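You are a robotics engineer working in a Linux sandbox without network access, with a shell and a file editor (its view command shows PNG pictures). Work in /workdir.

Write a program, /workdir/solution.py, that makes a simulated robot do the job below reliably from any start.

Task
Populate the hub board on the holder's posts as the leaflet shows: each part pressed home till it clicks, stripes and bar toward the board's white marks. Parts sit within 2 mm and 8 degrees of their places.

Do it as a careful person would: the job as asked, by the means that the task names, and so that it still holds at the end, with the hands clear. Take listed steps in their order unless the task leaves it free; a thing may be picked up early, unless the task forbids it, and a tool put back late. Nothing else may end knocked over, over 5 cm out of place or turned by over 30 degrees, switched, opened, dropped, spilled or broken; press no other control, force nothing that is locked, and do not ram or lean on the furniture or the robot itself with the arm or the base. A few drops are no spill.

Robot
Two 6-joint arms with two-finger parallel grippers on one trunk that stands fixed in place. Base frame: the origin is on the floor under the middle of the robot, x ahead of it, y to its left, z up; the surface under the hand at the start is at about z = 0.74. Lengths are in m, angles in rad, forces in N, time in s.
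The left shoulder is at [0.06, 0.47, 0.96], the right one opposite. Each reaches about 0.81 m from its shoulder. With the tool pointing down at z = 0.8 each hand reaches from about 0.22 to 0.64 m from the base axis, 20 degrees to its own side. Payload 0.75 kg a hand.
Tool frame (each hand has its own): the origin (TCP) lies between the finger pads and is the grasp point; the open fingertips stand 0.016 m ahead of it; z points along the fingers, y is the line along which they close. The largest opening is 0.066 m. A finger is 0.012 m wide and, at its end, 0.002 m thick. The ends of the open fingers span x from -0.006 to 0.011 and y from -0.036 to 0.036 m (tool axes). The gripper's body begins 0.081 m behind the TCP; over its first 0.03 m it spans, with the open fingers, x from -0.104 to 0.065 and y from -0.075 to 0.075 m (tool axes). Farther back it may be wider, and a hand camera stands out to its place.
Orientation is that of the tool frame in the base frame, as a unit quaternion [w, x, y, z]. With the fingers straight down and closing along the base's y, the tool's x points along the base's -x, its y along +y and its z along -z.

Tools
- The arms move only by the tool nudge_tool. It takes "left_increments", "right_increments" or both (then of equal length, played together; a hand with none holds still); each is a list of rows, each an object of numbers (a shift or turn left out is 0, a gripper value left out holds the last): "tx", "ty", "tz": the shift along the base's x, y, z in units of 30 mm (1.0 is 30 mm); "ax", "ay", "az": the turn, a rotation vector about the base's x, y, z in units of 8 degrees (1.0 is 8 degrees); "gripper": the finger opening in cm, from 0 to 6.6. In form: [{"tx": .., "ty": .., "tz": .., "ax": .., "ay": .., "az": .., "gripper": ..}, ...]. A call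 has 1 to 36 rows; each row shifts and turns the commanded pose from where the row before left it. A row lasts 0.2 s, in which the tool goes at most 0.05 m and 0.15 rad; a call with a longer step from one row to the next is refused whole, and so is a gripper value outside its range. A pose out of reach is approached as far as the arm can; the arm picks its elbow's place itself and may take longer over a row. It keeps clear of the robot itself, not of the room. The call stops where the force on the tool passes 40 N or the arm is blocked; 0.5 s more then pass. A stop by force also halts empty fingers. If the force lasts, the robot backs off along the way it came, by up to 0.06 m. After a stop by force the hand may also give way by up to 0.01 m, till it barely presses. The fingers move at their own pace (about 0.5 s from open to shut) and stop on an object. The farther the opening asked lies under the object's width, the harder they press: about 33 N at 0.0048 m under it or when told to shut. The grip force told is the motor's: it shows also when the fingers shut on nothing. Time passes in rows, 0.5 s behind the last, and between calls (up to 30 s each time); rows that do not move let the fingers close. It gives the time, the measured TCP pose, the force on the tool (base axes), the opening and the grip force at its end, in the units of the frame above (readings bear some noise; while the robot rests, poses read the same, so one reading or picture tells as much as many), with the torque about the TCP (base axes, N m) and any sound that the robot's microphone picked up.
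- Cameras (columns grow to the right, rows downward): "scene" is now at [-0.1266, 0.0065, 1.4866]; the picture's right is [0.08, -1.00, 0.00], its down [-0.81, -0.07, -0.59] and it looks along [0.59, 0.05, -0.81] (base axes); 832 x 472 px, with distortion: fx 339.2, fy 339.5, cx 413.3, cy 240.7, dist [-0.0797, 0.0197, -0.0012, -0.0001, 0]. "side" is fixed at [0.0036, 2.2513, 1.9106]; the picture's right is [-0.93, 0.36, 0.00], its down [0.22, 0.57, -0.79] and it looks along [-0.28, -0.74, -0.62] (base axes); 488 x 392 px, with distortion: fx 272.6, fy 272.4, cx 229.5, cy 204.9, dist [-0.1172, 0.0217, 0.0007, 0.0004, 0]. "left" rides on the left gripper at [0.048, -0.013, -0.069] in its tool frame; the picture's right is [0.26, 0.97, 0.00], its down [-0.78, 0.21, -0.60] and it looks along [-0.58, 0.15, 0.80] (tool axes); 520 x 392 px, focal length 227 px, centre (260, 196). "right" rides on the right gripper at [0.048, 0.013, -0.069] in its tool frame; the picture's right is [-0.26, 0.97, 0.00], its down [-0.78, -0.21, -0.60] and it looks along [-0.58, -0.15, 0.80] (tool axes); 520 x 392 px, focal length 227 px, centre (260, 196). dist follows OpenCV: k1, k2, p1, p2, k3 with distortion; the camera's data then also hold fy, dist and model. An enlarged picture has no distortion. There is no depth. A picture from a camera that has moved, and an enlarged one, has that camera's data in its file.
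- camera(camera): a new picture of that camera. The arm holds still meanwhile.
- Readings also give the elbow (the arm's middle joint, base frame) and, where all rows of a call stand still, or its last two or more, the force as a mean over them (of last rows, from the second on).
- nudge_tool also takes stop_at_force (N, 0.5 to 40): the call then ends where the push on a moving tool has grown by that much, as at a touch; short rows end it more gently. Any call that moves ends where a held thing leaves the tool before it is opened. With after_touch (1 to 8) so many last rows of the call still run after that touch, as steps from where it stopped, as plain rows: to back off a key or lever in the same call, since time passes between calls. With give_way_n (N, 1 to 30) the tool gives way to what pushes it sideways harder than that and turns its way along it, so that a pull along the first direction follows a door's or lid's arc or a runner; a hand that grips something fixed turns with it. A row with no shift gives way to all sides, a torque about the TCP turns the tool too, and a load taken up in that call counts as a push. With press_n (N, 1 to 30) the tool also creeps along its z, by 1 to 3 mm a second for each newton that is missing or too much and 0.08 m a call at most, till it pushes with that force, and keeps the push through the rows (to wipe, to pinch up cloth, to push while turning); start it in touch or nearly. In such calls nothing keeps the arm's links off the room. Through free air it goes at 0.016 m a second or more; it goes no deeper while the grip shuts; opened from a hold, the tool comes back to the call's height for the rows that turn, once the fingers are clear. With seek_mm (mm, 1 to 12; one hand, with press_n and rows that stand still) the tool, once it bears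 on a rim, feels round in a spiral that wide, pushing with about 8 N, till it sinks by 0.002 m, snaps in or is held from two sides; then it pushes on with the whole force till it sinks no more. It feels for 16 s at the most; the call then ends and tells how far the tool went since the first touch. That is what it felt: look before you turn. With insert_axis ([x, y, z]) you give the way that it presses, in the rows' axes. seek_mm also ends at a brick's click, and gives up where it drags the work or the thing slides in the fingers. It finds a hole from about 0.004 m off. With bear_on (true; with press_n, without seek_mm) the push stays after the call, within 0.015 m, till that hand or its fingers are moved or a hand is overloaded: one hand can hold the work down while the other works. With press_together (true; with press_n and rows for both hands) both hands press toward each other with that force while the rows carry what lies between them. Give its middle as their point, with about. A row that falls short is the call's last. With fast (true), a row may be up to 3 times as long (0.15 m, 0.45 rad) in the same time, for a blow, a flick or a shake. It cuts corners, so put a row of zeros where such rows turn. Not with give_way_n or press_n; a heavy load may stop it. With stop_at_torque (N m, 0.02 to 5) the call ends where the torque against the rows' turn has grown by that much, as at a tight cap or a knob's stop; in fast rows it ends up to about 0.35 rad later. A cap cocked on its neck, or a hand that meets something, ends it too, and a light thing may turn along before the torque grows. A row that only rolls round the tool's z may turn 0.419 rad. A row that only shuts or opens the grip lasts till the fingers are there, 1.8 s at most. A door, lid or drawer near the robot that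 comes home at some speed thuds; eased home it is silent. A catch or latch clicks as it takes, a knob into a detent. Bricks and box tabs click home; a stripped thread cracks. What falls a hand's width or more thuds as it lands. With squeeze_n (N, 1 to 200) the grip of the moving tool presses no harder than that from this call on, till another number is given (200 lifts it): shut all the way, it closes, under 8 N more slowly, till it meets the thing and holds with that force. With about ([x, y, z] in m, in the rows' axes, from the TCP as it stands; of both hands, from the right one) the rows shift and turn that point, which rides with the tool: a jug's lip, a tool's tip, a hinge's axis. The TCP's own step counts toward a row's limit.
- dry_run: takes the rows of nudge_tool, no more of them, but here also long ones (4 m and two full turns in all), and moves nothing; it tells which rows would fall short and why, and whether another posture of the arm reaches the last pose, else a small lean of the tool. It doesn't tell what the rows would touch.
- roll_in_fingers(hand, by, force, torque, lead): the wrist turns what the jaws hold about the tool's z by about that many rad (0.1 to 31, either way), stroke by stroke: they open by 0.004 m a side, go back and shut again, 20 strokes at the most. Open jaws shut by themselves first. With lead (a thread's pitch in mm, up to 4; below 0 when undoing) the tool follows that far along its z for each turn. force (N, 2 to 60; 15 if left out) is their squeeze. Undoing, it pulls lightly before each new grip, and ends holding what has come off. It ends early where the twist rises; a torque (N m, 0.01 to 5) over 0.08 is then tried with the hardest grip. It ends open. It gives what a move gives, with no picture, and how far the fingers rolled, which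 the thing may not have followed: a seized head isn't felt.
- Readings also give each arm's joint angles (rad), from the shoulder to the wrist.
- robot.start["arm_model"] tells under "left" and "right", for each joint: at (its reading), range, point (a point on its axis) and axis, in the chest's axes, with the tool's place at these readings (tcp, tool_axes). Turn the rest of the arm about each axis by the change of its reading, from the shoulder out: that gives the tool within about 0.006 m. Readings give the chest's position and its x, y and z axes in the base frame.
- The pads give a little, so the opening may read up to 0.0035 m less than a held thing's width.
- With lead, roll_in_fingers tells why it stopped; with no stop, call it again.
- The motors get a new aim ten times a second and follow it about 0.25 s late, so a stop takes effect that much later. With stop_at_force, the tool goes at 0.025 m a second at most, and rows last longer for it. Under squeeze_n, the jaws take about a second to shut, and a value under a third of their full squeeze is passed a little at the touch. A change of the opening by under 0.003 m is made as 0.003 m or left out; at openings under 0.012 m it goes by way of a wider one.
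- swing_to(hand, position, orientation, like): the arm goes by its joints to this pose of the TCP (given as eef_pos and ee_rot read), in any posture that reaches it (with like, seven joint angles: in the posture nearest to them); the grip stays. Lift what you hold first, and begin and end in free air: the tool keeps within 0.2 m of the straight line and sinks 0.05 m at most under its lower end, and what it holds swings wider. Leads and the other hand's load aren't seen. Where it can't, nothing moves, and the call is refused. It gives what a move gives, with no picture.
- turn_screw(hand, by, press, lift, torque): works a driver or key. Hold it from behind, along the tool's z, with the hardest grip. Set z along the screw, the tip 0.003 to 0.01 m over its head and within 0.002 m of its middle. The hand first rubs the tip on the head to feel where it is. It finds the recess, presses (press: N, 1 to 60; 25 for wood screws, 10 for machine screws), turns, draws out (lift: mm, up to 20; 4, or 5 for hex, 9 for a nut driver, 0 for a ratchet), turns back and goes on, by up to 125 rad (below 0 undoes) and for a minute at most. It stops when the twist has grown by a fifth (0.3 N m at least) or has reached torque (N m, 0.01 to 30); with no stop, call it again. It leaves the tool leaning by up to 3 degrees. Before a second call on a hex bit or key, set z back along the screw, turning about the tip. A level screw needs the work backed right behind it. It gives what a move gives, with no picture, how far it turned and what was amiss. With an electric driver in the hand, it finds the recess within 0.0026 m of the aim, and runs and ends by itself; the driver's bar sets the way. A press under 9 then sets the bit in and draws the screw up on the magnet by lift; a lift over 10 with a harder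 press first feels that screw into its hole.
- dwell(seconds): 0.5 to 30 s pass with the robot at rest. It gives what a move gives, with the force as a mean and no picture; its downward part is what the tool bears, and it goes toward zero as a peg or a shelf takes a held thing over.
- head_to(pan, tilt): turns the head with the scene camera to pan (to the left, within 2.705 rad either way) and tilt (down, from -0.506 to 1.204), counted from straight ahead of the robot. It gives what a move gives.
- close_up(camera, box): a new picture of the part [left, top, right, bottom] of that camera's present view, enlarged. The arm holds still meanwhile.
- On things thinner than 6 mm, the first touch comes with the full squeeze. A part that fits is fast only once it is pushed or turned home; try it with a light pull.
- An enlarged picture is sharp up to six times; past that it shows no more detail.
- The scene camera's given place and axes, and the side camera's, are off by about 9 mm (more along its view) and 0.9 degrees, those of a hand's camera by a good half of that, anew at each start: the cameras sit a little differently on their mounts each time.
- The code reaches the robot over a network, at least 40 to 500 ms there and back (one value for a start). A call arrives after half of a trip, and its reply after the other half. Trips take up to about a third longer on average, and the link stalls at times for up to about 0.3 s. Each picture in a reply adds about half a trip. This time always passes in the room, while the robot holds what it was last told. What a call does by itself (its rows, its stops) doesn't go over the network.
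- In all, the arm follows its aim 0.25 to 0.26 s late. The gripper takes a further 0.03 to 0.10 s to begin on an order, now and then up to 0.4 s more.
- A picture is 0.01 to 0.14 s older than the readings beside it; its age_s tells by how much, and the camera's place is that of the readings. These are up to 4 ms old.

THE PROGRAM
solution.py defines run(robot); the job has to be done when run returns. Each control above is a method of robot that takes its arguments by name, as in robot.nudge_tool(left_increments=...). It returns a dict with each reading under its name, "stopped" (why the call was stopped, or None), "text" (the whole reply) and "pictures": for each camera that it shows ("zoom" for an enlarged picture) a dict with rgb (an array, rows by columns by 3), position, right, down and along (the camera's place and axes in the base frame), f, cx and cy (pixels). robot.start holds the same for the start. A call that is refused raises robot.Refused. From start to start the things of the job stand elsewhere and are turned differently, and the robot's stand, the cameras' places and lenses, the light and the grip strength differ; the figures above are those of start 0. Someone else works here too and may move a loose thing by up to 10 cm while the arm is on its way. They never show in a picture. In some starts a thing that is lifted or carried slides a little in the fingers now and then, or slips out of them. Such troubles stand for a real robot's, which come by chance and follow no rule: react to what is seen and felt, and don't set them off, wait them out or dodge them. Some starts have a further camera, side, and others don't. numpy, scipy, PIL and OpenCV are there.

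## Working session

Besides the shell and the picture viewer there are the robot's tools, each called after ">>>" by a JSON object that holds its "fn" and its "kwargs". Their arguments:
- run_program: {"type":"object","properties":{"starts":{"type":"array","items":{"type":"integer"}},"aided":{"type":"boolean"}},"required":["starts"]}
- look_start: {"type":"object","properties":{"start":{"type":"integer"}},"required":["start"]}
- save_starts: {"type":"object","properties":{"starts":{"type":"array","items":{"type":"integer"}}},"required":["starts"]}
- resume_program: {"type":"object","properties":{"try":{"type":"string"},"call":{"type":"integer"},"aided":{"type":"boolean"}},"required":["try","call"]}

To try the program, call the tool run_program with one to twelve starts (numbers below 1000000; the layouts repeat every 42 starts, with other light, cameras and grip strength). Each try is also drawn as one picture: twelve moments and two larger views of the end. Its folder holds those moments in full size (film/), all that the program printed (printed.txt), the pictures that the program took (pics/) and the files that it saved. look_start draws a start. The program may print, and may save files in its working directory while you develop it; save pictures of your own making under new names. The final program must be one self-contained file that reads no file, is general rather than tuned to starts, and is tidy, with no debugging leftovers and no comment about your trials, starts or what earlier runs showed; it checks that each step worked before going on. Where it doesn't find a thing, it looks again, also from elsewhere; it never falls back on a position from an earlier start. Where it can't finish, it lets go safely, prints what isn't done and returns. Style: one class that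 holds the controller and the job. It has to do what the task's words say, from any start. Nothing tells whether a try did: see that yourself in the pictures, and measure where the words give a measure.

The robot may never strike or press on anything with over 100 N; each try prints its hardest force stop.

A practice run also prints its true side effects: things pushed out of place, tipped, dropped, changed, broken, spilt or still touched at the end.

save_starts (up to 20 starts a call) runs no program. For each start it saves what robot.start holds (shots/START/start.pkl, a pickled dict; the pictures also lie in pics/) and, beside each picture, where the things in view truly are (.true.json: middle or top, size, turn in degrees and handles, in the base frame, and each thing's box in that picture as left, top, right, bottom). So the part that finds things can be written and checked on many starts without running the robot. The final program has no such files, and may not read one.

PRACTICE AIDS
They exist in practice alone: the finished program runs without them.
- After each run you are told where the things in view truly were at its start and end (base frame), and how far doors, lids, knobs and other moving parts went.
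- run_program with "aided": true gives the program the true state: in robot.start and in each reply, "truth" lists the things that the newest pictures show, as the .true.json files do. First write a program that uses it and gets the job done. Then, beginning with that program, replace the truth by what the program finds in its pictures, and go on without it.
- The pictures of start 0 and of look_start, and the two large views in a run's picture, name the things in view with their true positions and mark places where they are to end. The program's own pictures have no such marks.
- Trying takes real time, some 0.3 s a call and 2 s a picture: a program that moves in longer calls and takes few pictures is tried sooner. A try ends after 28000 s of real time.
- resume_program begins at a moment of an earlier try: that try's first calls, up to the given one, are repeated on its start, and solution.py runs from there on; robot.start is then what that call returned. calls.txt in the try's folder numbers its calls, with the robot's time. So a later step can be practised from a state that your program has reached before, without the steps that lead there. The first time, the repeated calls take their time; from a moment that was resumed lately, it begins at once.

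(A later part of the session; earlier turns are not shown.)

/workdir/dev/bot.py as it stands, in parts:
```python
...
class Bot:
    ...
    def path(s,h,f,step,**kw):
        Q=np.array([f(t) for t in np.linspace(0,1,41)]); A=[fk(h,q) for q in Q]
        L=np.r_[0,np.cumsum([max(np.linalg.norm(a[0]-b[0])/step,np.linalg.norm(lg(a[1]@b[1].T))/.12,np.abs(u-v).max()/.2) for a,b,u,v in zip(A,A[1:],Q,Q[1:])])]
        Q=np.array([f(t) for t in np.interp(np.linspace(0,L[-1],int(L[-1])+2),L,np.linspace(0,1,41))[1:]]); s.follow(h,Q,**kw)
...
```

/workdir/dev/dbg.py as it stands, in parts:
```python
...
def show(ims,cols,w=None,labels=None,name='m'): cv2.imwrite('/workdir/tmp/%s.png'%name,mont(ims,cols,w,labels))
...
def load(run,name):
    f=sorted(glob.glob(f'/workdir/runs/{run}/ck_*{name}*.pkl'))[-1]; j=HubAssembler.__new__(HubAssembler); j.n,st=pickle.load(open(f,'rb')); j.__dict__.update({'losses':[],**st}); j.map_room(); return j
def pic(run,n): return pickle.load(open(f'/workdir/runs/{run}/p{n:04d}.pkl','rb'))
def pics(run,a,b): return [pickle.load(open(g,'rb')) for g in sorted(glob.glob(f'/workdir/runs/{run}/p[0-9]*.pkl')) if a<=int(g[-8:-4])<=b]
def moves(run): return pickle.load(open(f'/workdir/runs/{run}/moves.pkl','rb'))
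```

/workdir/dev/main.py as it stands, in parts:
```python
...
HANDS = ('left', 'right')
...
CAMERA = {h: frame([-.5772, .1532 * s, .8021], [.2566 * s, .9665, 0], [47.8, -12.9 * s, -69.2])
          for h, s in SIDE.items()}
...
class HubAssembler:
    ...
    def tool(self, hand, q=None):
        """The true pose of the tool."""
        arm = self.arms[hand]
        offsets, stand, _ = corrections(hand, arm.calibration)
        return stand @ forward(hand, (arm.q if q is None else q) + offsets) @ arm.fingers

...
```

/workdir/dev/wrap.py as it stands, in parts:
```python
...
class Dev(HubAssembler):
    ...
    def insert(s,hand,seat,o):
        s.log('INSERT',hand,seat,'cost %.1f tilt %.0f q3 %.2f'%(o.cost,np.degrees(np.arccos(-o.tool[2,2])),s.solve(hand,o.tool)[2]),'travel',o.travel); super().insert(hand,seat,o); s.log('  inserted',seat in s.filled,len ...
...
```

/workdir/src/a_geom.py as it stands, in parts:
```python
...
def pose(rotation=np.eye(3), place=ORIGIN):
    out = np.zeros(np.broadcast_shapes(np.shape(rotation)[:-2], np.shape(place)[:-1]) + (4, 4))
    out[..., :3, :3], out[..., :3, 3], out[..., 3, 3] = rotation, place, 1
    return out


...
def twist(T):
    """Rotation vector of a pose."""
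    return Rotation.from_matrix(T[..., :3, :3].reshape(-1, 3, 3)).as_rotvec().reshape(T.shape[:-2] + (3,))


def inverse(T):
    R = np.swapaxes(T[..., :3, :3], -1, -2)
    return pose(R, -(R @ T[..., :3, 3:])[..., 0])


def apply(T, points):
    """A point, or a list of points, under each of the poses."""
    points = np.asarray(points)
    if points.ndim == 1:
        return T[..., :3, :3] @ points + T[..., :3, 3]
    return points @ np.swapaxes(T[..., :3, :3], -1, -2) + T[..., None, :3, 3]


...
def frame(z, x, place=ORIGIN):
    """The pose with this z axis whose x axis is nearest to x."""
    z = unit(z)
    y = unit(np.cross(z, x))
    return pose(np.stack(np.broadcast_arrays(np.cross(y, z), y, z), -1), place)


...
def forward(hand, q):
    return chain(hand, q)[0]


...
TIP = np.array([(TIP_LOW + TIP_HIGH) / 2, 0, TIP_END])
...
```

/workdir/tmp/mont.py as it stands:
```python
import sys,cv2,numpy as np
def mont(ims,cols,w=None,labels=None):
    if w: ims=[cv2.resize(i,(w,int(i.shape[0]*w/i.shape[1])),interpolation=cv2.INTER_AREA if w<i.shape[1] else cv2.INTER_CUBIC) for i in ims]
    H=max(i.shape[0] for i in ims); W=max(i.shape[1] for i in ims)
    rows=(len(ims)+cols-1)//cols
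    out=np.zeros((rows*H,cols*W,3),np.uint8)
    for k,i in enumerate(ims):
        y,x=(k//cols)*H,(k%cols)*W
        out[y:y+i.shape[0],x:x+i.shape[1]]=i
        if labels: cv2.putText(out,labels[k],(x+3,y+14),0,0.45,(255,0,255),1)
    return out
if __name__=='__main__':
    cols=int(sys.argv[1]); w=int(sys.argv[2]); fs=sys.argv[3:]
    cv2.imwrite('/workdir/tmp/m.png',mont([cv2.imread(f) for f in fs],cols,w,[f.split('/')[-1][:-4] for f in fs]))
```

View /workdir/tmp/m.png

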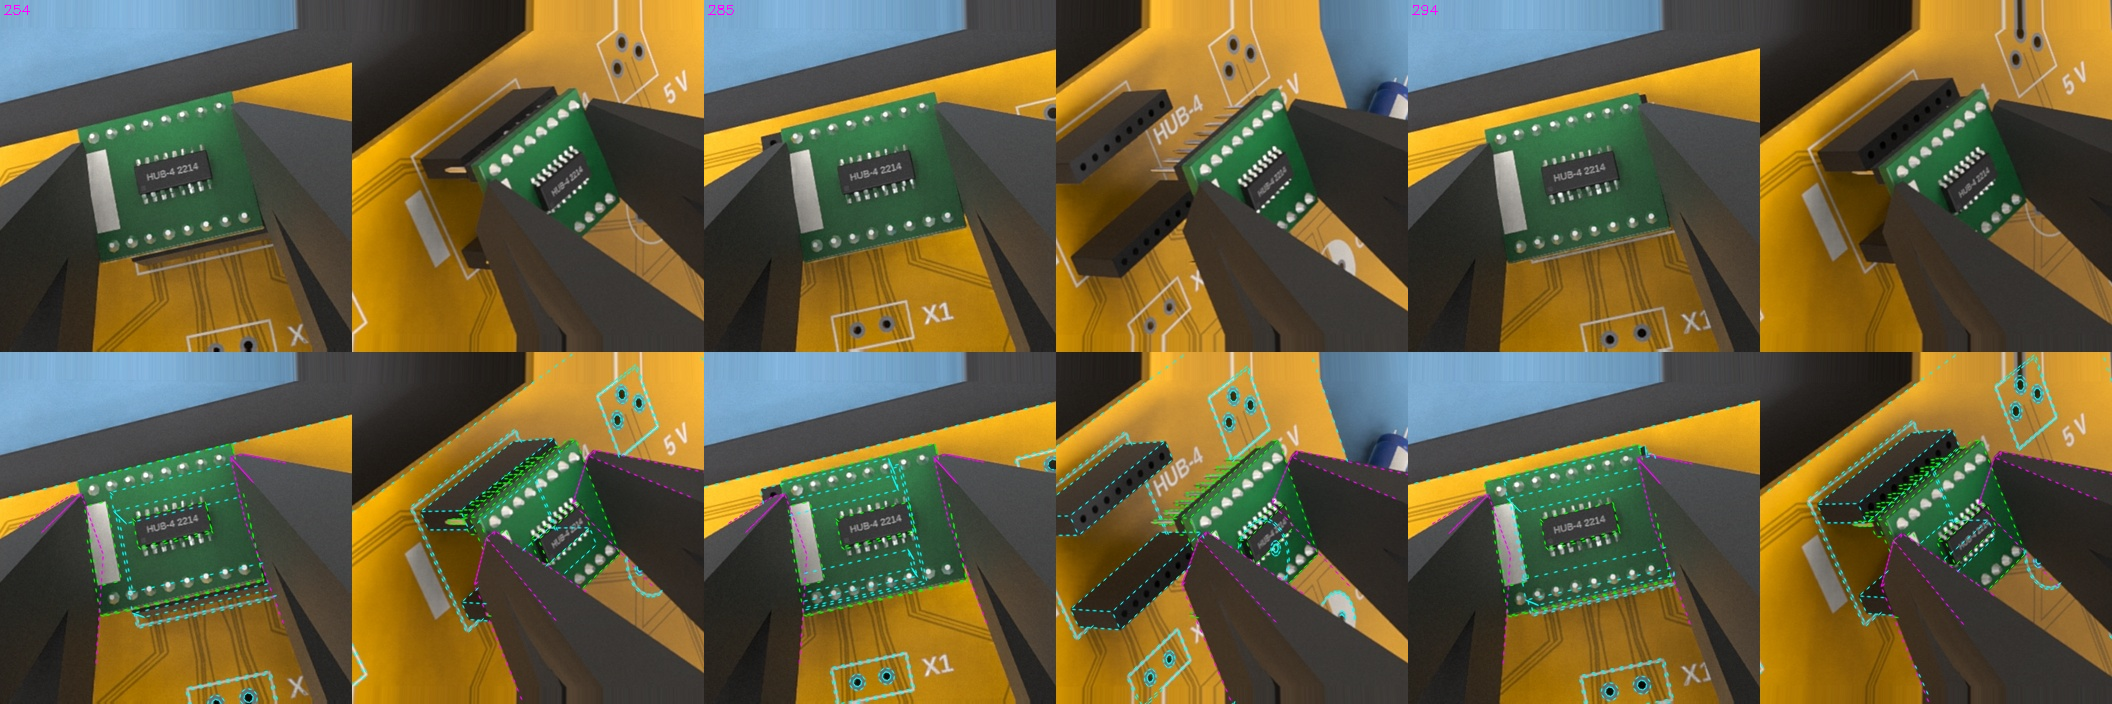

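```bash
cd /workdir && python3 - <<'E'
import sys,os; sys.path.insert(0,'dev')
from dbg import *
R='042_start51'; M=moves(R)
for p in pics(R,215,320):
    if p.hand=='right':
        m=[m for m in M if m['n']<p.n and m['h']=='right'][-1]
        print(p.n,m['n'],apply(p.tool,TIP)-apply(m['tool'],TIP),twist(p.tool@inverse(m['tool']))*1e3,m['F'],(m['aims'][-1]-m['q'])*1e3 if len(m['aims']) else '')
E
cat src/a_geom.py | sed -n 1,295p | grep -n -A14 "^def sharpen\|^def eased\|^def commanded\|^def strain\|^SLACK\|^STIFF"
```

```text
219 216 [-1.07  0.67  0.1 ] [ 0.24 -0.12  0.92] [ 1.1  2.8 -2.1] [ 0.12 -0.06  0.12  0.05  0.11  0.02]
228 226 [-0.75  0.72 -0.25] [ 0.51 -0.2  -0.02] [-5.5 -7.7  1.4] [-0.43  0.09  0.1   1.45 -2.06 -0.46]
232 230 [-0.7   0.59 -0.1 ] [ 0.64 -0.44  0.13] [-0.5  0.1 -0.7] [-0.04  0.44  0.9  -0.22 -0.34  0.17]
236 234 [-1.16  1.11 -0.18] [1.82 0.19 1.05] [ 5.4  9.3 -2.8] [-0.62  0.84 -0.2   1.55  1.44 -0.35]
242 241 [-0.87  0.51  0.18] [ 0.47 -0.64  1.86] [ 3.3  1.8 -0.7] [ 0.08  0.32 -0.22  0.04 -0.24  0.01]
249 246 [-0.88  1.05  0.64] [ 2.64 -1.01  0.38] [-0.1 -0.4 -0.5] [-0.3  -1.12  3.15 -1.66 -4.09  0.54]
254 252 [-0.9   0.76  0.18] [ 0.41 -0.4   0.06] [-3.5 -5.2 -0.3] [-0.27 -0.4   1.87  3.35  0.07 -6.  ]
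258 256 [-0.77  0.9   0.15] [ 1.17 -0.91  0.22] [-6.1 -9.3 -0.5] [-0.06  0.05  2.18 -4.85 -3.91  4.96]
265 263 [-1.09  0.77  0.01] [ 0.8   0.29 -0.56] [ 2.1  3.3 -2.5] [-0.17 -0.08 -0.3   1.5  -0.15 -0.25]
269 267 [-1.15  0.61 -0.03] [ 0.15 -0.56  0.89] [ 4.2  5.8 -2.3] [-1.1   0.12 -0.15  1.64 -0.14 -7.25]
281 279 [-0.73  0.88 -0.12] [ 1.15 -0.23  1.04] [10.2 16.3 -3.8] [ -0.89   5.9  -26.07  19.42  10.78 -26.67]
285 283 [-0.9   0.84  0.07] [ 1.28 -1.23 -0.09] [ 3.3  4.7 -2.2] [-0.91  0.42 -0.11  3.42 -0.52 -4.93]
294 292 [-0.99  0.91  0.04] [ 0.48 -0.99  0.68] [-2.5 -4.9 -0.6] [-1.22  0.32  0.37  5.64 -3.71 -4.54]
298 296 [-0.98  0.81 -0.01] [ 0.49 -0.3   0.29] [ 7.  11.2 -1.8] [-0.23  0.2  -0.14  1.84  0.94 -8.06]
308 306 [-1.17  0.94 -0.09] [0.62 0.11 0.1 ] [ 1.2  2.7 -0.7] [-0.46  0.01 -0.32  1.76 -0.42 -0.98]
312 310 [-1.19  0.86  0.01] [ 0.22 -0.13 -0.09] [-2.  -3.7 -0.6] [-0.74  0.15  3.06 -0.26 -5.64  1.76]
318 317 [-0.79  0.33 -0.2 ] [ 1.31 -0.91 -0.72] [ 3.5  2.1 -0.9] [ 0.05  0.82 -0.06  0.16 -2.2  -0.01]
113:SLACK = np.array([2.5, 14.7, 6.3, 2.9, 2.9, 3.]) * 1e-3     # how far friction holds a joint behind its aim
114-PLATFORM = (216., 868.)                                     # its front and its top, with the robot's margin
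115:STIFFNESS = np.array([170., 240, 330, 70, 170, 30]) * 1e3
116-SAG_LOAD = np.array([0, 11., 4, 5, 5, 0])                   # the weight at the hand that each joint gives way to
117-CAMERA = {h: frame([-.5772, .1532 * s, .8021], [.2566 * s, .9665, 0], [47.8, -12.9 * s, -69.2])
118-          for h, s in SIDE.items()}
119-FOCAL, PICTURE = 227.4, np.array([520., 392.])
120-
121-
122-def chain(hand, q):
123-    """Nominal pose of the tool, and the axes and origins of the joints."""
124-    q = q * SENSE[hand]
125-    base = spin(EZ, q[..., 0])
126-    fore = base @ spin(EY, q[..., 1] + q[..., 2])
127-    roll = fore @ spin(EZ, q[..., 3])
128-    tool = roll @ spin(EY, q[..., 4]) @ spin(EZ, q[..., 5])
129-    elbow = SHOULDER[hand] + UPPER_ARM * (base @ spin(EY, q[..., 1] + ELBOW_OFFSET))[..., :3, 2]
--
146:def commanded(hand, aims):
147-    """The poses to command so that the soft joints, under the arm's weight, pull toward these angles."""
148-    return forward(hand, aims + SAG_LOAD * jacobian(hand, aims, -130 * EZ)[..., 2, :] / STIFFNESS)
149-
150-
151-def backward(hand, T):
152-    """Nominal joint angles for a pose of the tool; the arm is stretched where that is too far."""
153-    w = apply(T, -WRIST_TO_TCP * EZ) - SHOULDER[hand]
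154-    d = norm(w)
155-    pan, dip = np.arctan2(w[..., 1], w[..., 0]), np.arctan2(norm(w[..., :2]), w[..., 2])
156-    upper, fore = (np.arccos(np.clip((a * a + d * d - b * b) / (2 * a * d), -1, 1))
157-                   for a, b in ((UPPER_ARM, FOREARM), (FOREARM, UPPER_ARM)))
158-    M = inverse(spin(EZ, pan) @ spin(EY, dip + fore)) @ T
159-    return SENSE[hand] * np.stack([
160-        pan, dip - upper - ELBOW_OFFSET, fore + upper + ELBOW_OFFSET, np.arctan2(M[..., 1, 2], M[..., 0, 2]),
--
164:def sharpen(hand, q, q_doubt, T, turn_doubt):
165-    """Roughly known joint angles, improved by a reading of the tool's nominal pose."""
166-    seen, weight = forward(hand, q), np.repeat([20, 1 / turn_doubt], 3)
167-    error = np.r_[T[:3, 3] - seen[:3, 3], twist(T @ inverse(seen))]
168-    A = jacobian(hand, q) * weight[:, None]
169-    return q + np.linalg.solve(A.T @ A + np.eye(6) / q_doubt ** 2, A.T @ (error * weight))
170-
171-
172:def eased(hand, path, pace):
173-    """Steps of at most pace mm along a path of joint angles, starting and ending gently."""
174-    T = forward(hand, path)
175-    rows = np.max([norm(np.diff(T[:, :3, 3], axis=0)) / pace, norm(twist(T[1:] @ inverse(T[:-1]))) / .12,
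176-                   np.abs(np.diff(path, axis=0)).max(1) / .22], 0)
177-    rows = np.r_[0, np.cumsum(rows + 1e-9)]
178-    count = int(rows[-1] + 2 * min(rows[-1], 1)) + 1
179-    speed = np.minimum(np.minimum(np.arange(count), np.arange(count)[::-1]) * .4 + .25, 1)
180-    return np.stack([np.interp(np.cumsum(speed) / speed.sum() * rows[-1], rows, joint) for joint in path.T], -1)
181-
182-
183-def corrections(hand, x):
184-    """Joint offsets, true stand of the arm and true camera mount from 18 calibration values."""
185-    stand = shift(x[..., 15:18]) @ about(turn(x[..., 12:15]), SHOULDER[hand])
186-    mount = shift(x[..., 9:12]) @ about(turn(x[..., 6:9]), CAMERA[hand][:3, 3]) @ CAMERA[hand]
--
286:def strain(hand, q):
287-    """A cost for postures near the arm's limits; infinite beyond them, or where the arm meets the robot."""
288-    fold = -85 * np.sin(q[:, 4]) * np.cos(q[:, 5]) - 87 * np.cos(q[:, 4])
289-    room = np.minimum(q - JOINT_LOW, JOINT_HIGH - q)
290-    cost = (np.maximum(1 - room / [.1, .1, .65, .2, .3, .2], 0) ** 2 * [1, 1, 8, 1, 1, 1]).sum(1)
291-    cost[(room < 0).any(1) | (fold > 95)] = np.inf
292-    live = np.flatnonzero(cost < np.inf)
293-    above = over_platform(hand, q[live])
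294-    cost[live] += np.where(above > 3, 3 * np.maximum(1 - above / 25, 0) ** 2, np.inf)
295-    return cost
```

```bash
cd /workdir && python3 - <<'E'
import sys,os; sys.path.insert(0,'dev')
from dbg import *
for R in sorted(glob.glob('runs/04[12]_*')):
    R=R[5:]; M=moves(R); D={'left':[],'right':[]}
    for p in pics(R,100,600):
        if p.hand in HANDS:
            m=[m for m in M if m['n']<p.n and m['h']==p.hand][-1]
            X=inverse(m['tool'])@p.tool; D[p.hand].append(np.r_[apply(X,TIP)-TIP,1e3*twist(X)])
    print(R,*[(h[0],np.median(D[h],0).round(2),np.median(np.abs(D[h]-np.median(D[h],0)),0)[:3].round(2)) for h in D])
E
python3 - <<'E'
import sys,os; sys.path.insert(0,'/workdir/dev')
from dbg import *
from scipy.spatial.transform import Rotation
for s in (0,1,2,3,9,24):
    d=pickle.load(open(f'/workdir/shots/{s}/start.pkl','rb'))
    for h in HANDS:
        T=pose(Rotation.from_quat(np.roll(d[f'{h}_ee_rot'],-1)).as_matrix(),1000*np.array(d[f'{h}_eef_pos'])); p=d['pictures'][h]
        C=inverse(T)@frame(p['along'],p['right'],1000*np.array(p['position']))
        print(s,h,C[:3,3],twist(inverse(CAMERA[h])@C)*1e3,p['f'],p['cx'],p['cy'])
E
```

```text
041_start0 ('l', array([ 0.04,  0.03,  0.06,  0.24, -0.2 ,  1.01]), array([0.13, 0.23, 0.19])) ('r', array([-0.29, -0.63,  0.46,  0.26, -0.43,  0.65]), array([0.34, 0.59, 0.29]))
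041_start10 ('l', array([0.02, 0.12, 0.06, 0.21, 0.13, 0.51]), array([0.2 , 0.25, 0.15])) ('r', array([ 0.33, -0.24,  0.22, -0.46,  0.24,  0.11]), array([0.62, 0.56, 0.3 ]))
041_start11 ('l', array([ 0.04,  0.26,  0.06,  0.02,  0.63, -0.15]), array([0.18, 0.14, 0.16])) ('r', array([-0.06,  0.53, -0.06, -0.48,  0.48, -0.57]), array([0.58, 0.67, 0.45]))
041_start2 ('l', array([ 0.09,  0.11,  0.09,  0.05, -0.05, -0.2 ]), array([0.2 , 0.21, 0.24])) ('r', array([ 0.13, -0.42,  0.66,  0.4 , -0.08,  0.09]), array([0.55, 0.54, 0.31]))
041_start24 ('l', array([-0.  ,  0.15,  0.11, -0.18,  0.56, -0.  ]), array([0.16, 0.18, 0.14])) ('r', array([-0.04,  0.34,  0.47,  0.23,  0.07, -0.37]), array([0.64, 0.51, 0.35]))
041_start31 ('l', array([-0.1 ,  0.22, -0.01,  0.14, -0.55, -0.2 ]), array([0.18, 0.22, 0.16])) ('r', array([-0.08, -0.41, -0.22, -0.48,  0.5 , -0.2 ]), array([0.45, 0.25, 0.37]))
041_start33 ('l', array([-0.04,  0.01,  0.06,  0.5 , -0.14,  0.68]), array([0.15, 0.2 , 0.16])) ('r', array([-0.37, -0.79,  0.48,  0.39,  0.44,  0.08]), array([0.49, 0.62, 0.42]))
041_start7 ('l', array([-0.09, -0.14,  0.11,  1.43,  0.08,  0.56]), array([0.35, 0.36, 0.29])) ('r', array([-0.27, -0.49, -0.01, -1.41,  0.5 , -0.68]), array([0.51, 0.48, 0.35]))
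042_start45 ('l', array([ 0.2 ,  0.31, -0.03, -0.27,  1.32, -0.51]), array([0.27, 0.21, 0.17])) ('r', array([-0.34, -0.14,  0.47,  0.31, -0.14, -1.6 ]), array([0.42, 0.38, 0.26]))
042_start49 ('l', array([-0.09,  0.23,  0.08, -0.99, -1.14, -1.23]), array([0.15, 0.16, 0.15])) ('r', array([ 0.64, -0.48,  0.42,  0.72,  0.61,  0.51]), array([0.35, 0.62, 0.32]))
042_start51 ('l', array([ 0.56, -0.17,  0.19,  0.41,  2.09, -0.09]), array([0.62, 0.34, 0.47])) ('r', array([-0.6 , -0.86, -0.57,  0.5 ,  0.44,  0.08]), array([0.32, 0.18, 0.23]))
042_start63 ('l', array([ 0.06,  0.24,  0.08, -0.12,  0.16, -0.89]), array([0.16, 0.14, 0.21])) ('r', array([ 0.14, -0.44,  0.08, -0.19,  0.37, -1.3 ]), array([0.51, 0.47, 0.29]))
042_start66 ('l', array([-0.11,  0.36, -0.17, -0.35, -0.47, -0.74]), array([0.33, 0.21, 0.11])) ('r', array([-0.25, -0.55, -0.23,  0.35,  0.53, -0.27]), array([0.42, 0.43, 0.3 ]))
042_start70 ('l', array([-0.09,  0.26, -0.05, -0.32, -1.05,  0.37]), array([0.27, 0.29, 0.18])) ('r', array([-0.36,  0.01, -0.26,  0.5 ,  0.31,  1.24]), array([0.42, 0.71, 0.32]))
042_start73 ('l', array([ 0.14,  0.13,  0.03, -0.12, -0.21,  0.23]), array([0.15, 0.16, 0.17])) ('r', array([-0.42,  0.52, -0.04, -0.46,  0.3 ,  0.31]), array([0.57, 0.47, 0.4 ]))
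042_start76 ('l', array([ 0.05,  0.24,  0.11, -0.12, -0.39, -0.71]), array([0.16, 0.16, 0.14])) ('r', array([ 0.09,  0.38,  0.13,  0.16,  0.23, -0.45]), array([0.52, 0.63, 0.49]))
0 left [ 47.55 -12.74 -69.44] [ 0.53 -1.03  1.05] 227.4 260.0 196.0
0 right [ 47.94  13.52 -69.22] [0.3  1.03 1.21] 227.4 260.0 196.0
1 left [ 47.81 -12.06 -69.38] [ 1.39 -0.55  0.57] 227.4 260.0 196.0
1 right [ 48.84  12.52 -69.1 ] [ 0.97 -0.54 -0.93] 227.4 260.0 196.0
2 left [ 47.44 -12.84 -68.85] [ 1.05 -0.3   0.85] 227.4 260.0 196.0
2 right [ 47.81  13.62 -69.12] [1.26 1.11 0.71] 227.4 260.0 196.0
3 left [ 47.85 -12.74 -69.14] [ 0.12 -2.88  0.66] 227.4 260.0 196.0
3 right [ 46.92  12.81 -69.32] [ 0.3  -1.49 -0.07] 227.4 260.0 196.0
9 left [ 47.57 -12.52 -69.31] [ 2.25 -1.3   0.58] 227.4 260.0 196.0
9 right [ 47.44  13.11 -69.42] [ 1.05  0.25 -0.68] 227.4 260.0 196.0
24 left [ 47.74 -12.96 -69.29] [ 2.4  -0.71 -0.36] 227.4 260.0 196.0
24 right [ 47.3   13.85 -69.39] [ 1.85 -1.87 -0.94] 227.4 260.0 196.0
```

```bash
cd /workdir && cat > tmp/y2.py <<'E'
import sys,os; sys.path.insert(0,'/workdir/dev')
from dbg import *
out={}
for R in sorted(glob.glob('runs/04[12]_*')):
    R=R[5:]; M=moves(R); D={'left':[],'right':[]}
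    for p in pics(R,0,1500):
        if p.hand in HANDS:
            m=[m for m in M if m['n']<p.n and m['h']==p.hand][-1]
            A,B=forward(p.hand,p.q),forward(p.hand,m['q'])
            D[p.hand].append(np.r_[A[:3,3]-B[:3,3],1e3*twist(A@inverse(B)),m['q'],B[:3,3],p.n,p.n-m['n']])
    out[R]=D
    print(R,*[(h[0],np.median(D[h],0)[:6].round(2),np.median(np.abs(D[h]-np.median(D[h],0)),0)[:6].round(2)) for h in D])
pickle.dump(out,open('tmp/y2.pkl','wb'))
E
python3 tmp/y2.py | sed 's/array//g'
```

```text
041_start0 ('l', ([ 0.26, -0.04, -0.02,  0.43, -0.83, -1.1 ]), ([0.19, 0.21, 0.17, 0.7 , 0.69, 0.61])) ('r', ([ 0.08,  1.02, -0.03,  0.78, -0.57, -1.01]), ([0.2 , 0.18, 0.24, 0.52, 0.51, 0.46]))
041_start10 ('l', ([-0.  , -0.23, -0.01, -0.72, -0.57, -0.59]), ([0.15, 0.13, 0.18, 0.35, 0.4 , 0.53])) ('r', ([ 1.03,  0.11, -0.09, -0.73, -0.66, -0.47]), ([0.19, 0.17, 0.22, 0.64, 0.48, 0.53]))
041_start11 ('l', ([-0.2 , -0.09, -0.07, -0.6 , -1.45,  0.28]), ([0.17, 0.16, 0.17, 0.39, 0.49, 0.46])) ('r', ([ 0.77, -1.08, -0.1 , -0.55, -1.33,  0.38]), ([0.17, 0.19, 0.22, 0.5 , 0.51, 0.45]))
041_start2 ('l', ([ 0.09, -0.07, -0.04,  0.36,  0.48,  0.06]), ([0.17, 0.17, 0.23, 0.5 , 0.6 , 0.49])) ('r', ([ 0.21,  1.1 ,  0.01,  0.7 ,  0.44, -0.07]), ([0.22, 0.19, 0.24, 0.64, 0.53, 0.64]))
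041_start24 ('l', ([ 0.19, -0.22, -0.07, -1.2 ,  0.17, -0.16]), ([0.19, 0.15, 0.21, 0.51, 0.56, 0.53])) ('r', ([ 0.43,  0.96, -0.09, -0.99,  0.12, -0.02]), ([0.16, 0.14, 0.15, 0.39, 0.43, 0.47]))
041_start31 ('l', ([-0.13,  0.29, -0.05,  1.  , -0.23,  0.18]), ([0.15, 0.16, 0.16, 0.41, 0.47, 0.37])) ('r', ([-0.56, -0.47, -0.03,  1.04, -0.25,  0.11]), ([0.2 , 0.21, 0.27, 0.56, 0.54, 0.61]))
041_start33 ('l', ([ 0.23,  0.13, -0.07,  0.27, -0.51, -0.55]), ([0.14, 0.15, 0.16, 0.44, 0.47, 0.42])) ('r', ([-0.65,  0.98, -0.12,  0.26, -0.52, -0.34]), ([0.22, 0.17, 0.21, 0.57, 0.52, 0.59]))
041_start7 ('l', ([ 0.06,  0.3 , -0.18,  1.33, -2.14,  0.39]), ([0.18, 0.17, 0.2 , 0.47, 0.55, 0.51])) ('r', ([-0.72, -0.69, -0.07,  1.28, -2.14,  0.51]), ([0.15, 0.17, 0.2 , 0.43, 0.48, 0.59]))
042_start45 ('l', ([ 0.36, -0.18,  0.04, -0.35, -2.13,  0.75]), ([0.19, 0.18, 0.18, 0.47, 0.49, 0.58])) ('r', ([ 0.09,  0.87, -0.04, -0.28, -2.1 ,  0.92]), ([0.18, 0.2 , 0.25, 0.55, 0.63, 0.51]))
042_start49 ('l', ([ 0.05,  0.02, -0.12,  1.35,  1.73,  0.25]), ([0.23, 0.13, 0.19, 0.49, 0.49, 0.49])) ('r', ([-0.17,  1.04, -0.07,  1.38,  1.54,  0.29]), ([0.2 , 0.18, 0.21, 0.48, 0.47, 0.59]))
042_start51 ('l', ([ 0.34,  0.04, -0.09,  0.28, -0.59,  0.74]), ([0.3 , 0.39, 0.31, 1.03, 0.9 , 0.69])) ('r', ([-1.01,  0.71, -0.03,  0.78, -0.65,  0.46]), ([0.13, 0.16, 0.15, 0.45, 0.38, 0.47]))
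042_start63 ('l', ([-0.1 ,  0.19, -0.07,  0.1 , -0.83,  1.46]), ([0.18, 0.2 , 0.17, 0.44, 0.43, 0.53])) ('r', ([-0.35, -0.84, -0.15, -0.2 , -0.73,  1.38]), ([0.15, 0.17, 0.21, 0.49, 0.58, 0.61]))
042_start66 ('l', ([-0.04,  0.32, -0.11,  1.48,  0.24,  1.07]), ([0.21, 0.16, 0.18, 0.45, 0.51, 0.49])) ('r', ([-0.93, -0.28, -0.05,  1.44,  0.2 ,  0.92]), ([0.15, 0.16, 0.18, 0.42, 0.49, 0.47]))
042_start70 ('l', ([-0.32,  0.22, -0.08,  1.46,  0.7 , -0.71]), ([0.13, 0.12, 0.15, 0.47, 0.45, 0.48])) ('r', ([-0.27, -1.07, -0.08,  1.49,  0.81, -0.71]), ([0.17, 0.22, 0.2 , 0.38, 0.41, 0.54]))
042_start73 ('l', ([-0.26, -0.07, -0.09,  0.68, -0.14, -0.16]), ([0.14, 0.13, 0.18, 0.39, 0.43, 0.46])) ('r', ([ 0.97, -0.63, -0.12,  0.77, -0.13, -0.21]), ([0.17, 0.19, 0.21, 0.62, 0.59, 0.63]))
042_start76 ('l', ([-0.1 , -0.1 , -0.16,  1.56,  0.19,  0.81]), ([0.21, 0.2 , 0.19, 0.47, 0.52, 0.56])) ('r', ([ 1.09,  0.  , -0.1 ,  1.49,  0.1 ,  0.87]), ([0.18, 0.14, 0.22, 0.46, 0.46, 0.54]))
```

```bash
cd /workdir && sed -n 300,304p runs/042_start51/calls.txt | cut -c1-600; ls runs/042_start51/pics | head -4; ls runs/042_start51/pics | wc -l; cat runs/042_start51/pics/$(ls runs/042_start51/pics | grep json | sed -n 40p); python3 - <<'E'
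import pickle,numpy as np
np.set_printoptions(precision=2,suppress=True,linewidth=170)
o=pickle.load(open('/workdir/tmp/y2.pkl','rb'))
D=np.array(o['042_start51']['right'])
print(D[20:60][:,[0,1,2,3,4,5,12,13,14,15,16]])
E
```

```text
300 722.3 s nudge_tool
301 724.3 s nudge_tool
302 726.6 s nudge_tool
303 728.8 s nudge_tool
304 730.5 s nudge_tool
000_left.json
000_left.png
000_right.json
000_right.png
1210
[[  -0.66    0.99   -0.05    1.47   -2.03   -0.79  353.39    7.4   802.61   81.      2.  ]
 [  -1.13    0.61    0.06    1.08   -0.14   -0.08  322.83   47.21  819.47   83.      1.  ]
 [  -1.04    0.4    -0.14    1.4    -0.61    0.14  275.79   20.32  812.73   85.      1.  ]
 [  -0.68    0.79   -0.24    0.75   -0.54   -1.72  336.38  -32.02  831.07   87.      1.  ]
 [  -0.96    0.76   -0.34    0.78   -1.56    0.77  325.86  -61.55  812.38   89.      1.  ]
 [  -0.99    0.35   -0.18    0.83   -1.69    2.25  299.88  -45.82  823.18   91.      1.  ]
 [  -0.73    0.33   -0.23    0.32   -0.74    0.35  338.13  -98.84  826.47   93.      1.  ]
 [  -0.99    0.28   -0.2     0.94   -0.23   -0.22  359.68 -126.26  812.78   95.      1.  ]
 [  -1.2     0.61    0.05    1.29   -0.45   -0.96  310.53 -130.36  813.95   97.      1.  ]
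 [  -1.34    0.49   -0.56    0.02   -0.18    0.64  276.97  -95.66  812.12   99.      1.  ]
 [  -1.42    0.66   -0.18    0.87   -1.18    0.47  331.4  -243.94  812.92  101.      1.  ]
 [  -1.08    0.65   -0.32    0.22   -0.7     1.44  341.02 -291.73  812.74  103.      1.  ]
 [  -1.09    0.78   -0.44    0.86   -0.64    0.08  453.6  -282.59  814.77  105.      1.  ]
 [  -1.13    0.64   -0.11    0.22   -0.75    1.38  453.21 -235.6   812.47  107.      1.  ]
 [  -1.52   -0.02   -1.16   -2.27    0.88    2.41  453.21 -235.6   812.47  108.      2.  ]
 [  -0.97    0.69    0.07    0.37   -1.35    0.93  481.42 -258.6   816.18  110.      1.  ]
 [  -1.29    0.72   -0.05    1.2    -0.07   -0.53  517.29 -221.64  819.38  112.      1.  ]
 [  -1.32    0.37   -0.66    0.01   -0.88    1.36  498.81 -198.7   820.6   114.      1.  ]
 [  -1.7    -0.09   -1.58   -1.39    0.69    1.8   498.81 -198.7   820.6   115.      2.  ]
 [  -0.88    0.45   -0.22    0.23   -0.85   -0.4   497.6  -216.18  812.29  117.      1.  ]
 [  -1.08    0.86    0.3     0.96   -1.83    0.98  533.06 -179.39  811.23  119.      1.  ]
 [  -1.13    0.14   -1.58   -1.35    0.66   -1.4   526.75 -150.1   824.18  121.      1.  ]
 [  -1.21    0.67   -0.13    0.11   -0.49    0.48  460.78 -115.65  824.6   123.      1.  ]
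 [  -0.88    0.56   -0.64    0.19   -1.03    0.55  479.17 -145.42  811.36  125.      1.  ]
 [  -0.93    0.84    0.26    0.6    -2.69   -0.23  560.99  -36.06  836.34  127.      1.  ]
 [  -1.08    1.02   -0.2     1.85   -1.35    1.81  516.25    8.43  829.3   129.      1.  ]
 [  -1.2     0.26   -0.27    0.93    0.58   -0.11  429.81  -23.95  894.19  139.      1.  ]
 [  -1.25    0.44   -0.06    0.96    0.55   -3.02  452.99  -55.29  875.99  152.      1.  ]
 [  -1.22    0.28    2.47    2.59   -2.44   -3.56  452.99  -55.29  875.99  159.      8.  ]
 [  -1.22    0.29    2.56    2.69   -2.55   -3.59  452.99  -55.29  875.99  160.      9.  ]
 [  -1.03    0.52   -0.25    0.8    -0.81    0.29  538.44 -214.62  809.77  180.      1.  ]
 [  -1.36    0.55    0.07    1.53    0.87   -0.01  567.4  -281.62  842.08  182.      1.  ]
 [  -0.79    0.61   -0.03    0.48   -0.97    1.26  526.87 -140.43  802.56  185.      1.  ]
 [  -0.83    0.94    0.04    1.3    -0.97    1.47  525.62 -141.6   802.27  194.      1.  ]
 [  -0.95    0.69   -0.37    0.92   -0.54    0.92  386.51  -82.35  816.96  202.      1.  ]
 [  -1.13    0.5    -0.06    0.8    -0.58    0.83  345.04  -48.5   827.03  204.      1.  ]
 [  -0.66    0.88   -0.34    0.63   -0.26    1.38  348.65  -55.    803.3   206.      1.  ]
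 [  -1.04    0.77   -0.26    0.18    0.17   -0.07  349.1   -54.82  804.89  213.      1.  ]
 [  -1.05    0.66    0.1     0.22   -0.19    0.91  506.3    -8.62  800.78  219.      3.  ]
 [  -0.74    0.72   -0.25    0.49   -0.27   -0.03  504.97  -11.8   789.42  228.      2.  ]]
```

```bash
cd /workdir && cat > solution.py <<'E'
import pickle, numpy as np
def run(robot):
    rng=np.random.default_rng(0); out=[]
    for i in range(36):
        d=rng.normal(0,.25,(2,6))
        rows=[[dict(zip(('tx','ty','tz','ax','ay','az'),(x*(1 if i%2==0 else -1)).tolist())),{},{}] for x in d]
        r=robot.nudge_tool(left_increments=rows[0],right_increments=rows[1])
        r2=robot.nudge_tool(left_increments=[{}],right_increments=[{}])
        ps={h:{k:v for k,v in robot.camera(camera=h)['pictures'][h].items() if k!='rgb'} for h in ('left','right')}
        r3=robot.nudge_tool(left_increments=[{}],right_increments=[{}])
        out.append((r,r2,ps,r3))
    pickle.dump(out,open('out.pkl','wb'))
E
```

```text
(no output)
```

>>> {"fn": "run_program", "kwargs": {"starts": [51]}}

```text
start 51: the program ran to its end; ended at 120 s after 180 calls; force stops 0; side effects: none; picture: runs/043_start51/film.png
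truly, at the start (base frame, m): large hub board middle [0.516, 0.145, 0.769], turned -90.0 degrees; upright usb socket middle [0.601, 0.047, 0.751], turned -17.0 degrees; small capacitor middle [0.441, 0.175, 0.754], turned 14.0 degrees; box fuse middle [0.3, -0.022, 0.752], turned -16.0 degrees; square usb socket middle [0.316, 0.03, 0.755], turned -123.0 degrees; small capacitor middle [0.33, 0.078, 0.754], turned 96.0 degrees; large capacitor middle [0.332, -0.09, 0.756], turned 26.0 degrees; upright usb socket middle [0.61, 0.163, 0.743], turned 29.0 degrees; tall crystal middle [0.276, 0.043, 0.742], turned -165.0 degrees; small capacitor middle [0.473, -0.099, 0.754], turned 25.0 degrees; upright usb socket middle [0.487, -0.166, 0.753], turned 21.0 degrees; box fuse middle [0.476, -0.235, 0.742], turned 62.0 degrees; power jack middle [0.328, 0.057, 0.755], turned -70.0 degrees; chip module middle [0.533, -0.135, 0.756], turned 103.0 degrees; small capacitor middle [0.456, -0.261, 0.744], turned 141.0 degrees; box fuse middle [0.369, -0.005, 0.752], turned 47.0 degrees
truly, at the end (base frame, m): large hub board middle [0.516, 0.145, 0.769], turned -90.0 degrees; upright usb socket middle [0.601, 0.047, 0.751], turned -17.0 degrees; small capacitor middle [0.441, 0.175, 0.754], turned 14.0 degrees; square usb socket middle [0.316, 0.03, 0.755], turned -123.0 degrees; large capacitor middle [0.332, -0.09, 0.756], turned 26.0 degrees; upright usb socket middle [0.61, 0.163, 0.743], turned 29.0 degrees; tall crystal middle [0.276, 0.043, 0.742], turned -165.0 degrees; small capacitor middle [0.473, -0.099, 0.754], turned 25.0 degrees; upright usb socket middle [0.487, -0.166, 0.753], turned 21.0 degrees; box fuse middle [0.476, -0.235, 0.742], turned 62.0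 degrees; power jack middle [0.328, 0.057, 0.755], turned -70.0 degrees; chip module middle [0.533, -0.135, 0.756], turned 103.0 degrees; small capacitor middle [0.456, -0.261, 0.744], turned 141.0 degrees; box fuse middle [0.369, -0.005, 0.752], turned 47.0 degrees; choke coil middle [0.522, -0.185, 0.756], turned 132.0 degrees; upright usb socket middle [0.331, -0.267, 0.743], turned 9.0 degrees
```

```bash
cd /workdir && python3 - <<'E'
import sys,os; sys.path.insert(0,'/workdir/dev')
from dbg import *
out=pickle.load(open('runs/043_start51/out.pkl','rb'))
print(out[3][0]['text'][:900])
def raw(r,h): return pose(Rotation.from_quat(np.roll(r[f'{h}_ee_rot'],-1)).as_matrix(),1000*np.array(r[f'{h}_eef_pos']))
def d(A,B): return np.r_[A[:3,3]-B[:3,3],1e3*twist(A@inverse(B))]
for h in HANDS:
    X={k:[] for k in('cam-r2','cam-r3','cam-j2','r2-j2','r3-r2','r2-r1','j3-j2')}
    for r,r2,ps,r3 in out:
        p=ps[h]; C=frame(p['along'],p['right'],1000*np.array(p['position']))@inverse(CAMERA[h])
        J=lambda r: forward(h,np.delete(r[f'{h}_joint angles'],2))
        for k,v in zip(X,(d(C,raw(r2,h)),d(C,raw(r3,h)),d(C,J(r2)),d(raw(r2,h),J(r2)),d(raw(r3,h),raw(r2,h)),d(raw(r2,h),raw(r,h)),d(J(r3),J(r2)))): X[k].append(v)
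    for k,v in X.items(): print(h,k,np.mean(v,0),np.std(v,0))
E
```

```text
t: 11.3
left_eef_pos: [0.3576, 0.1329, 1.0082]
left_ee_rot: [-0.018, 0.012, 1.0, -0.022]
left_force: [0.9, -1.0, 2.5]
left_mean force: [1.96, -2.19, 2.8]
left_ft_torque: [0.12, -0.03, 0.01]
left_finger_gap: 0.066
left_grip_force: 0.0
left_joint angles: [0.822, 0.312, 0.0, 1.323, 0.058, 1.499, 0.794]
left_elbow: [0.1612, 0.361, 1.227]
right_eef_pos: [0.3716, -0.1758, 0.9791]
right_ee_rot: [0.008, 0.032, 0.999, -0.04]
right_force: [9.2, 9.7, 0.8]
right_mean force: [9.2, 9.44, 1.48]
right_ft_torque: [-0.06, 0.16, -0.02]
right_finger_gap: 0.066
right_grip_force: 0.0
right_joint angles: [0.787, 0.288, 0.0, 1.459, -0.066, 1.442, 0.859]
right_elbow: [0.1611, -0.369, 1.231]
left joints allow a turn about the tool's z of: [3.84, -2.269]
right joints allow a turn about the tool's z of: [2.094, -3.84]
chest position: [0.0002, 0.0001, 0.9599]
chest axes: [[1.0, 0.0, 0.0], [0.0, 1.0, 0.0], [0.0, 0.0,
left cam-r2 [ 0.22  0.45  0.05  0.58 -0.14  0.06] [0.17 0.13 0.18 0.87 0.66 1.01]
left cam-r3 [ 0.22  0.45 -0.04  0.75 -0.04  0.07] [0.17 0.12 0.23 0.89 0.81 1.02]
left cam-j2 [ 0.32  0.46  0.08  0.51 -0.93  0.82] [0.25 0.24 0.37 0.91 0.93 0.86]
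left r2-j2 [ 0.1   0.    0.02 -0.07 -0.79  0.76] [0.28 0.22 0.39 1.33 1.13 1.12]
left r3-r2 [-0.    0.    0.1  -0.17 -0.1  -0.01] [0.13 0.12 0.2  0.74 0.79 0.08]
left r2-r1 [ 0.   -0.01  0.05 -0.29 -0.15  0.11] [0.08 0.08 0.14 0.7  0.73 0.63]
left j3-j2 [ 0.05 -0.05  0.17 -0.35 -0.28  0.03] [0.22 0.16 0.47 0.93 0.97 0.17]
right cam-r2 [-0.94  0.37  0.02  1.03 -0.11  1.15] [0.16 0.15 0.13 0.92 0.74 0.82]
right cam-r3 [-0.93  0.39 -0.02  1.   -0.07  0.92] [0.14 0.16 0.18 0.88 0.76 0.95]
right cam-j2 [-0.86  0.36  0.06  1.09 -0.93  0.2 ] [0.25 0.25 0.32 0.91 0.85 0.88]
right r2-j2 [ 0.08 -0.01  0.04  0.06 -0.81 -0.95] [0.24 0.23 0.32 1.38 1.21 1.22]
right r3-r2 [-0.01 -0.01  0.04  0.03 -0.05  0.23] [0.13 0.14 0.11 0.34 0.57 0.62]
right r2-r1 [-0.01 -0.01  0.05  0.11 -0.   -0.  ] [0.1  0.11 0.11 0.82 0.65 0.46]
right j3-j2 [-0.02 -0.04  0.01 -0.06 -0.03  0.  ] [0.21 0.21 0.43 0.99 0.91 0.06]
```

```bash
cd /workdir && python3 - <<'E'
import sys,os; sys.path.insert(0,'dev')
from dbg import *
R='runs/042_start49/'
ims=[cv2.imread(R+n) for n in ('f1346_ex.jpg','f1362_hold.jpg','f1374_ex.jpg','f1390_hold.jpg')]
show(ims,4,None,['1346','1362','1374','1390'])
for n in (1346,1362,1374):
    p=pic('042_start49',n); print([(t['name'],t['centre'],t['yaw'],t['tilt']) for t in p.truth if 'jack' in t['name']])
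E
```

```text
[('power jack', [0.368, 0.076, 0.763], 7.0, 90)]
[('power jack', [0.334, 0.039, 0.797], -121.0, 99)]
[('power jack', [0.362, 0.058, 0.763], 147.0, 90)]
```

View /workdir/tmp/m.png

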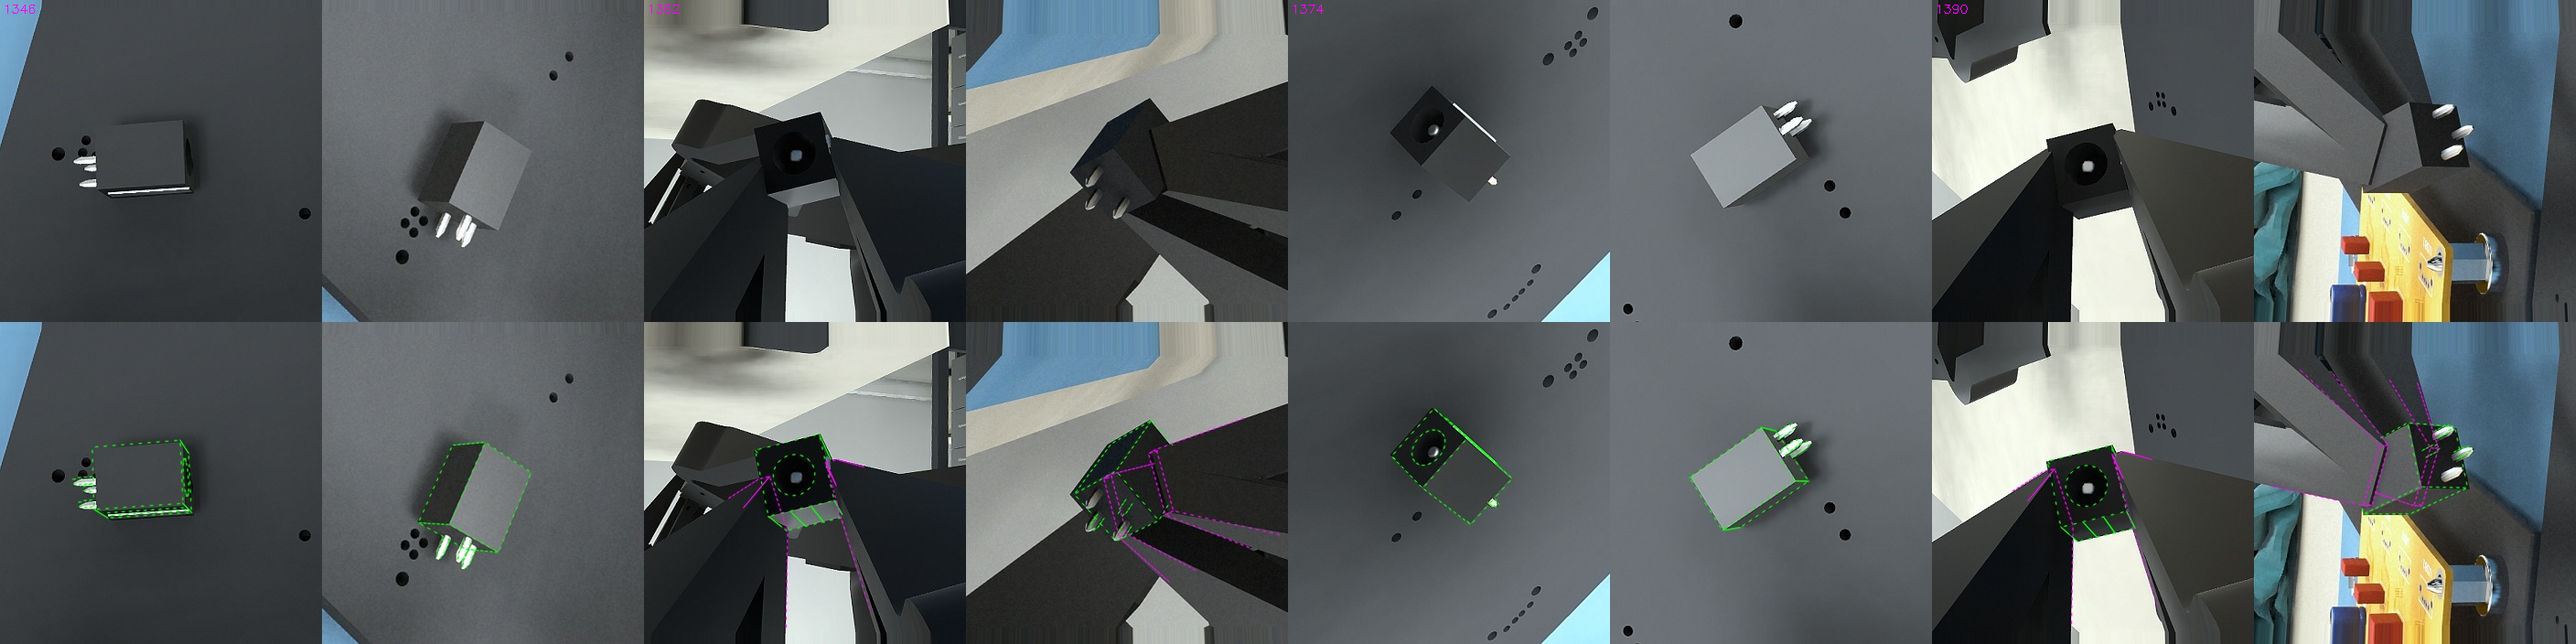

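```bash
cd /workdir && grep -H " holdB" runs/042_*/log.txt | sed 's/\[ */[/g; s/  */ /g; s/runs.042_start//; s/.log.txt//' | awk '{print $1,$4,$5,$6,$10,$13,$14,$15,$16,$17,$18,$19,$20}' | sed 's/ d / /' | cut -c1-110 | paste - - | column -t -s$'\t' | cut -c1-200
```

```text
bash: column: command not found
```

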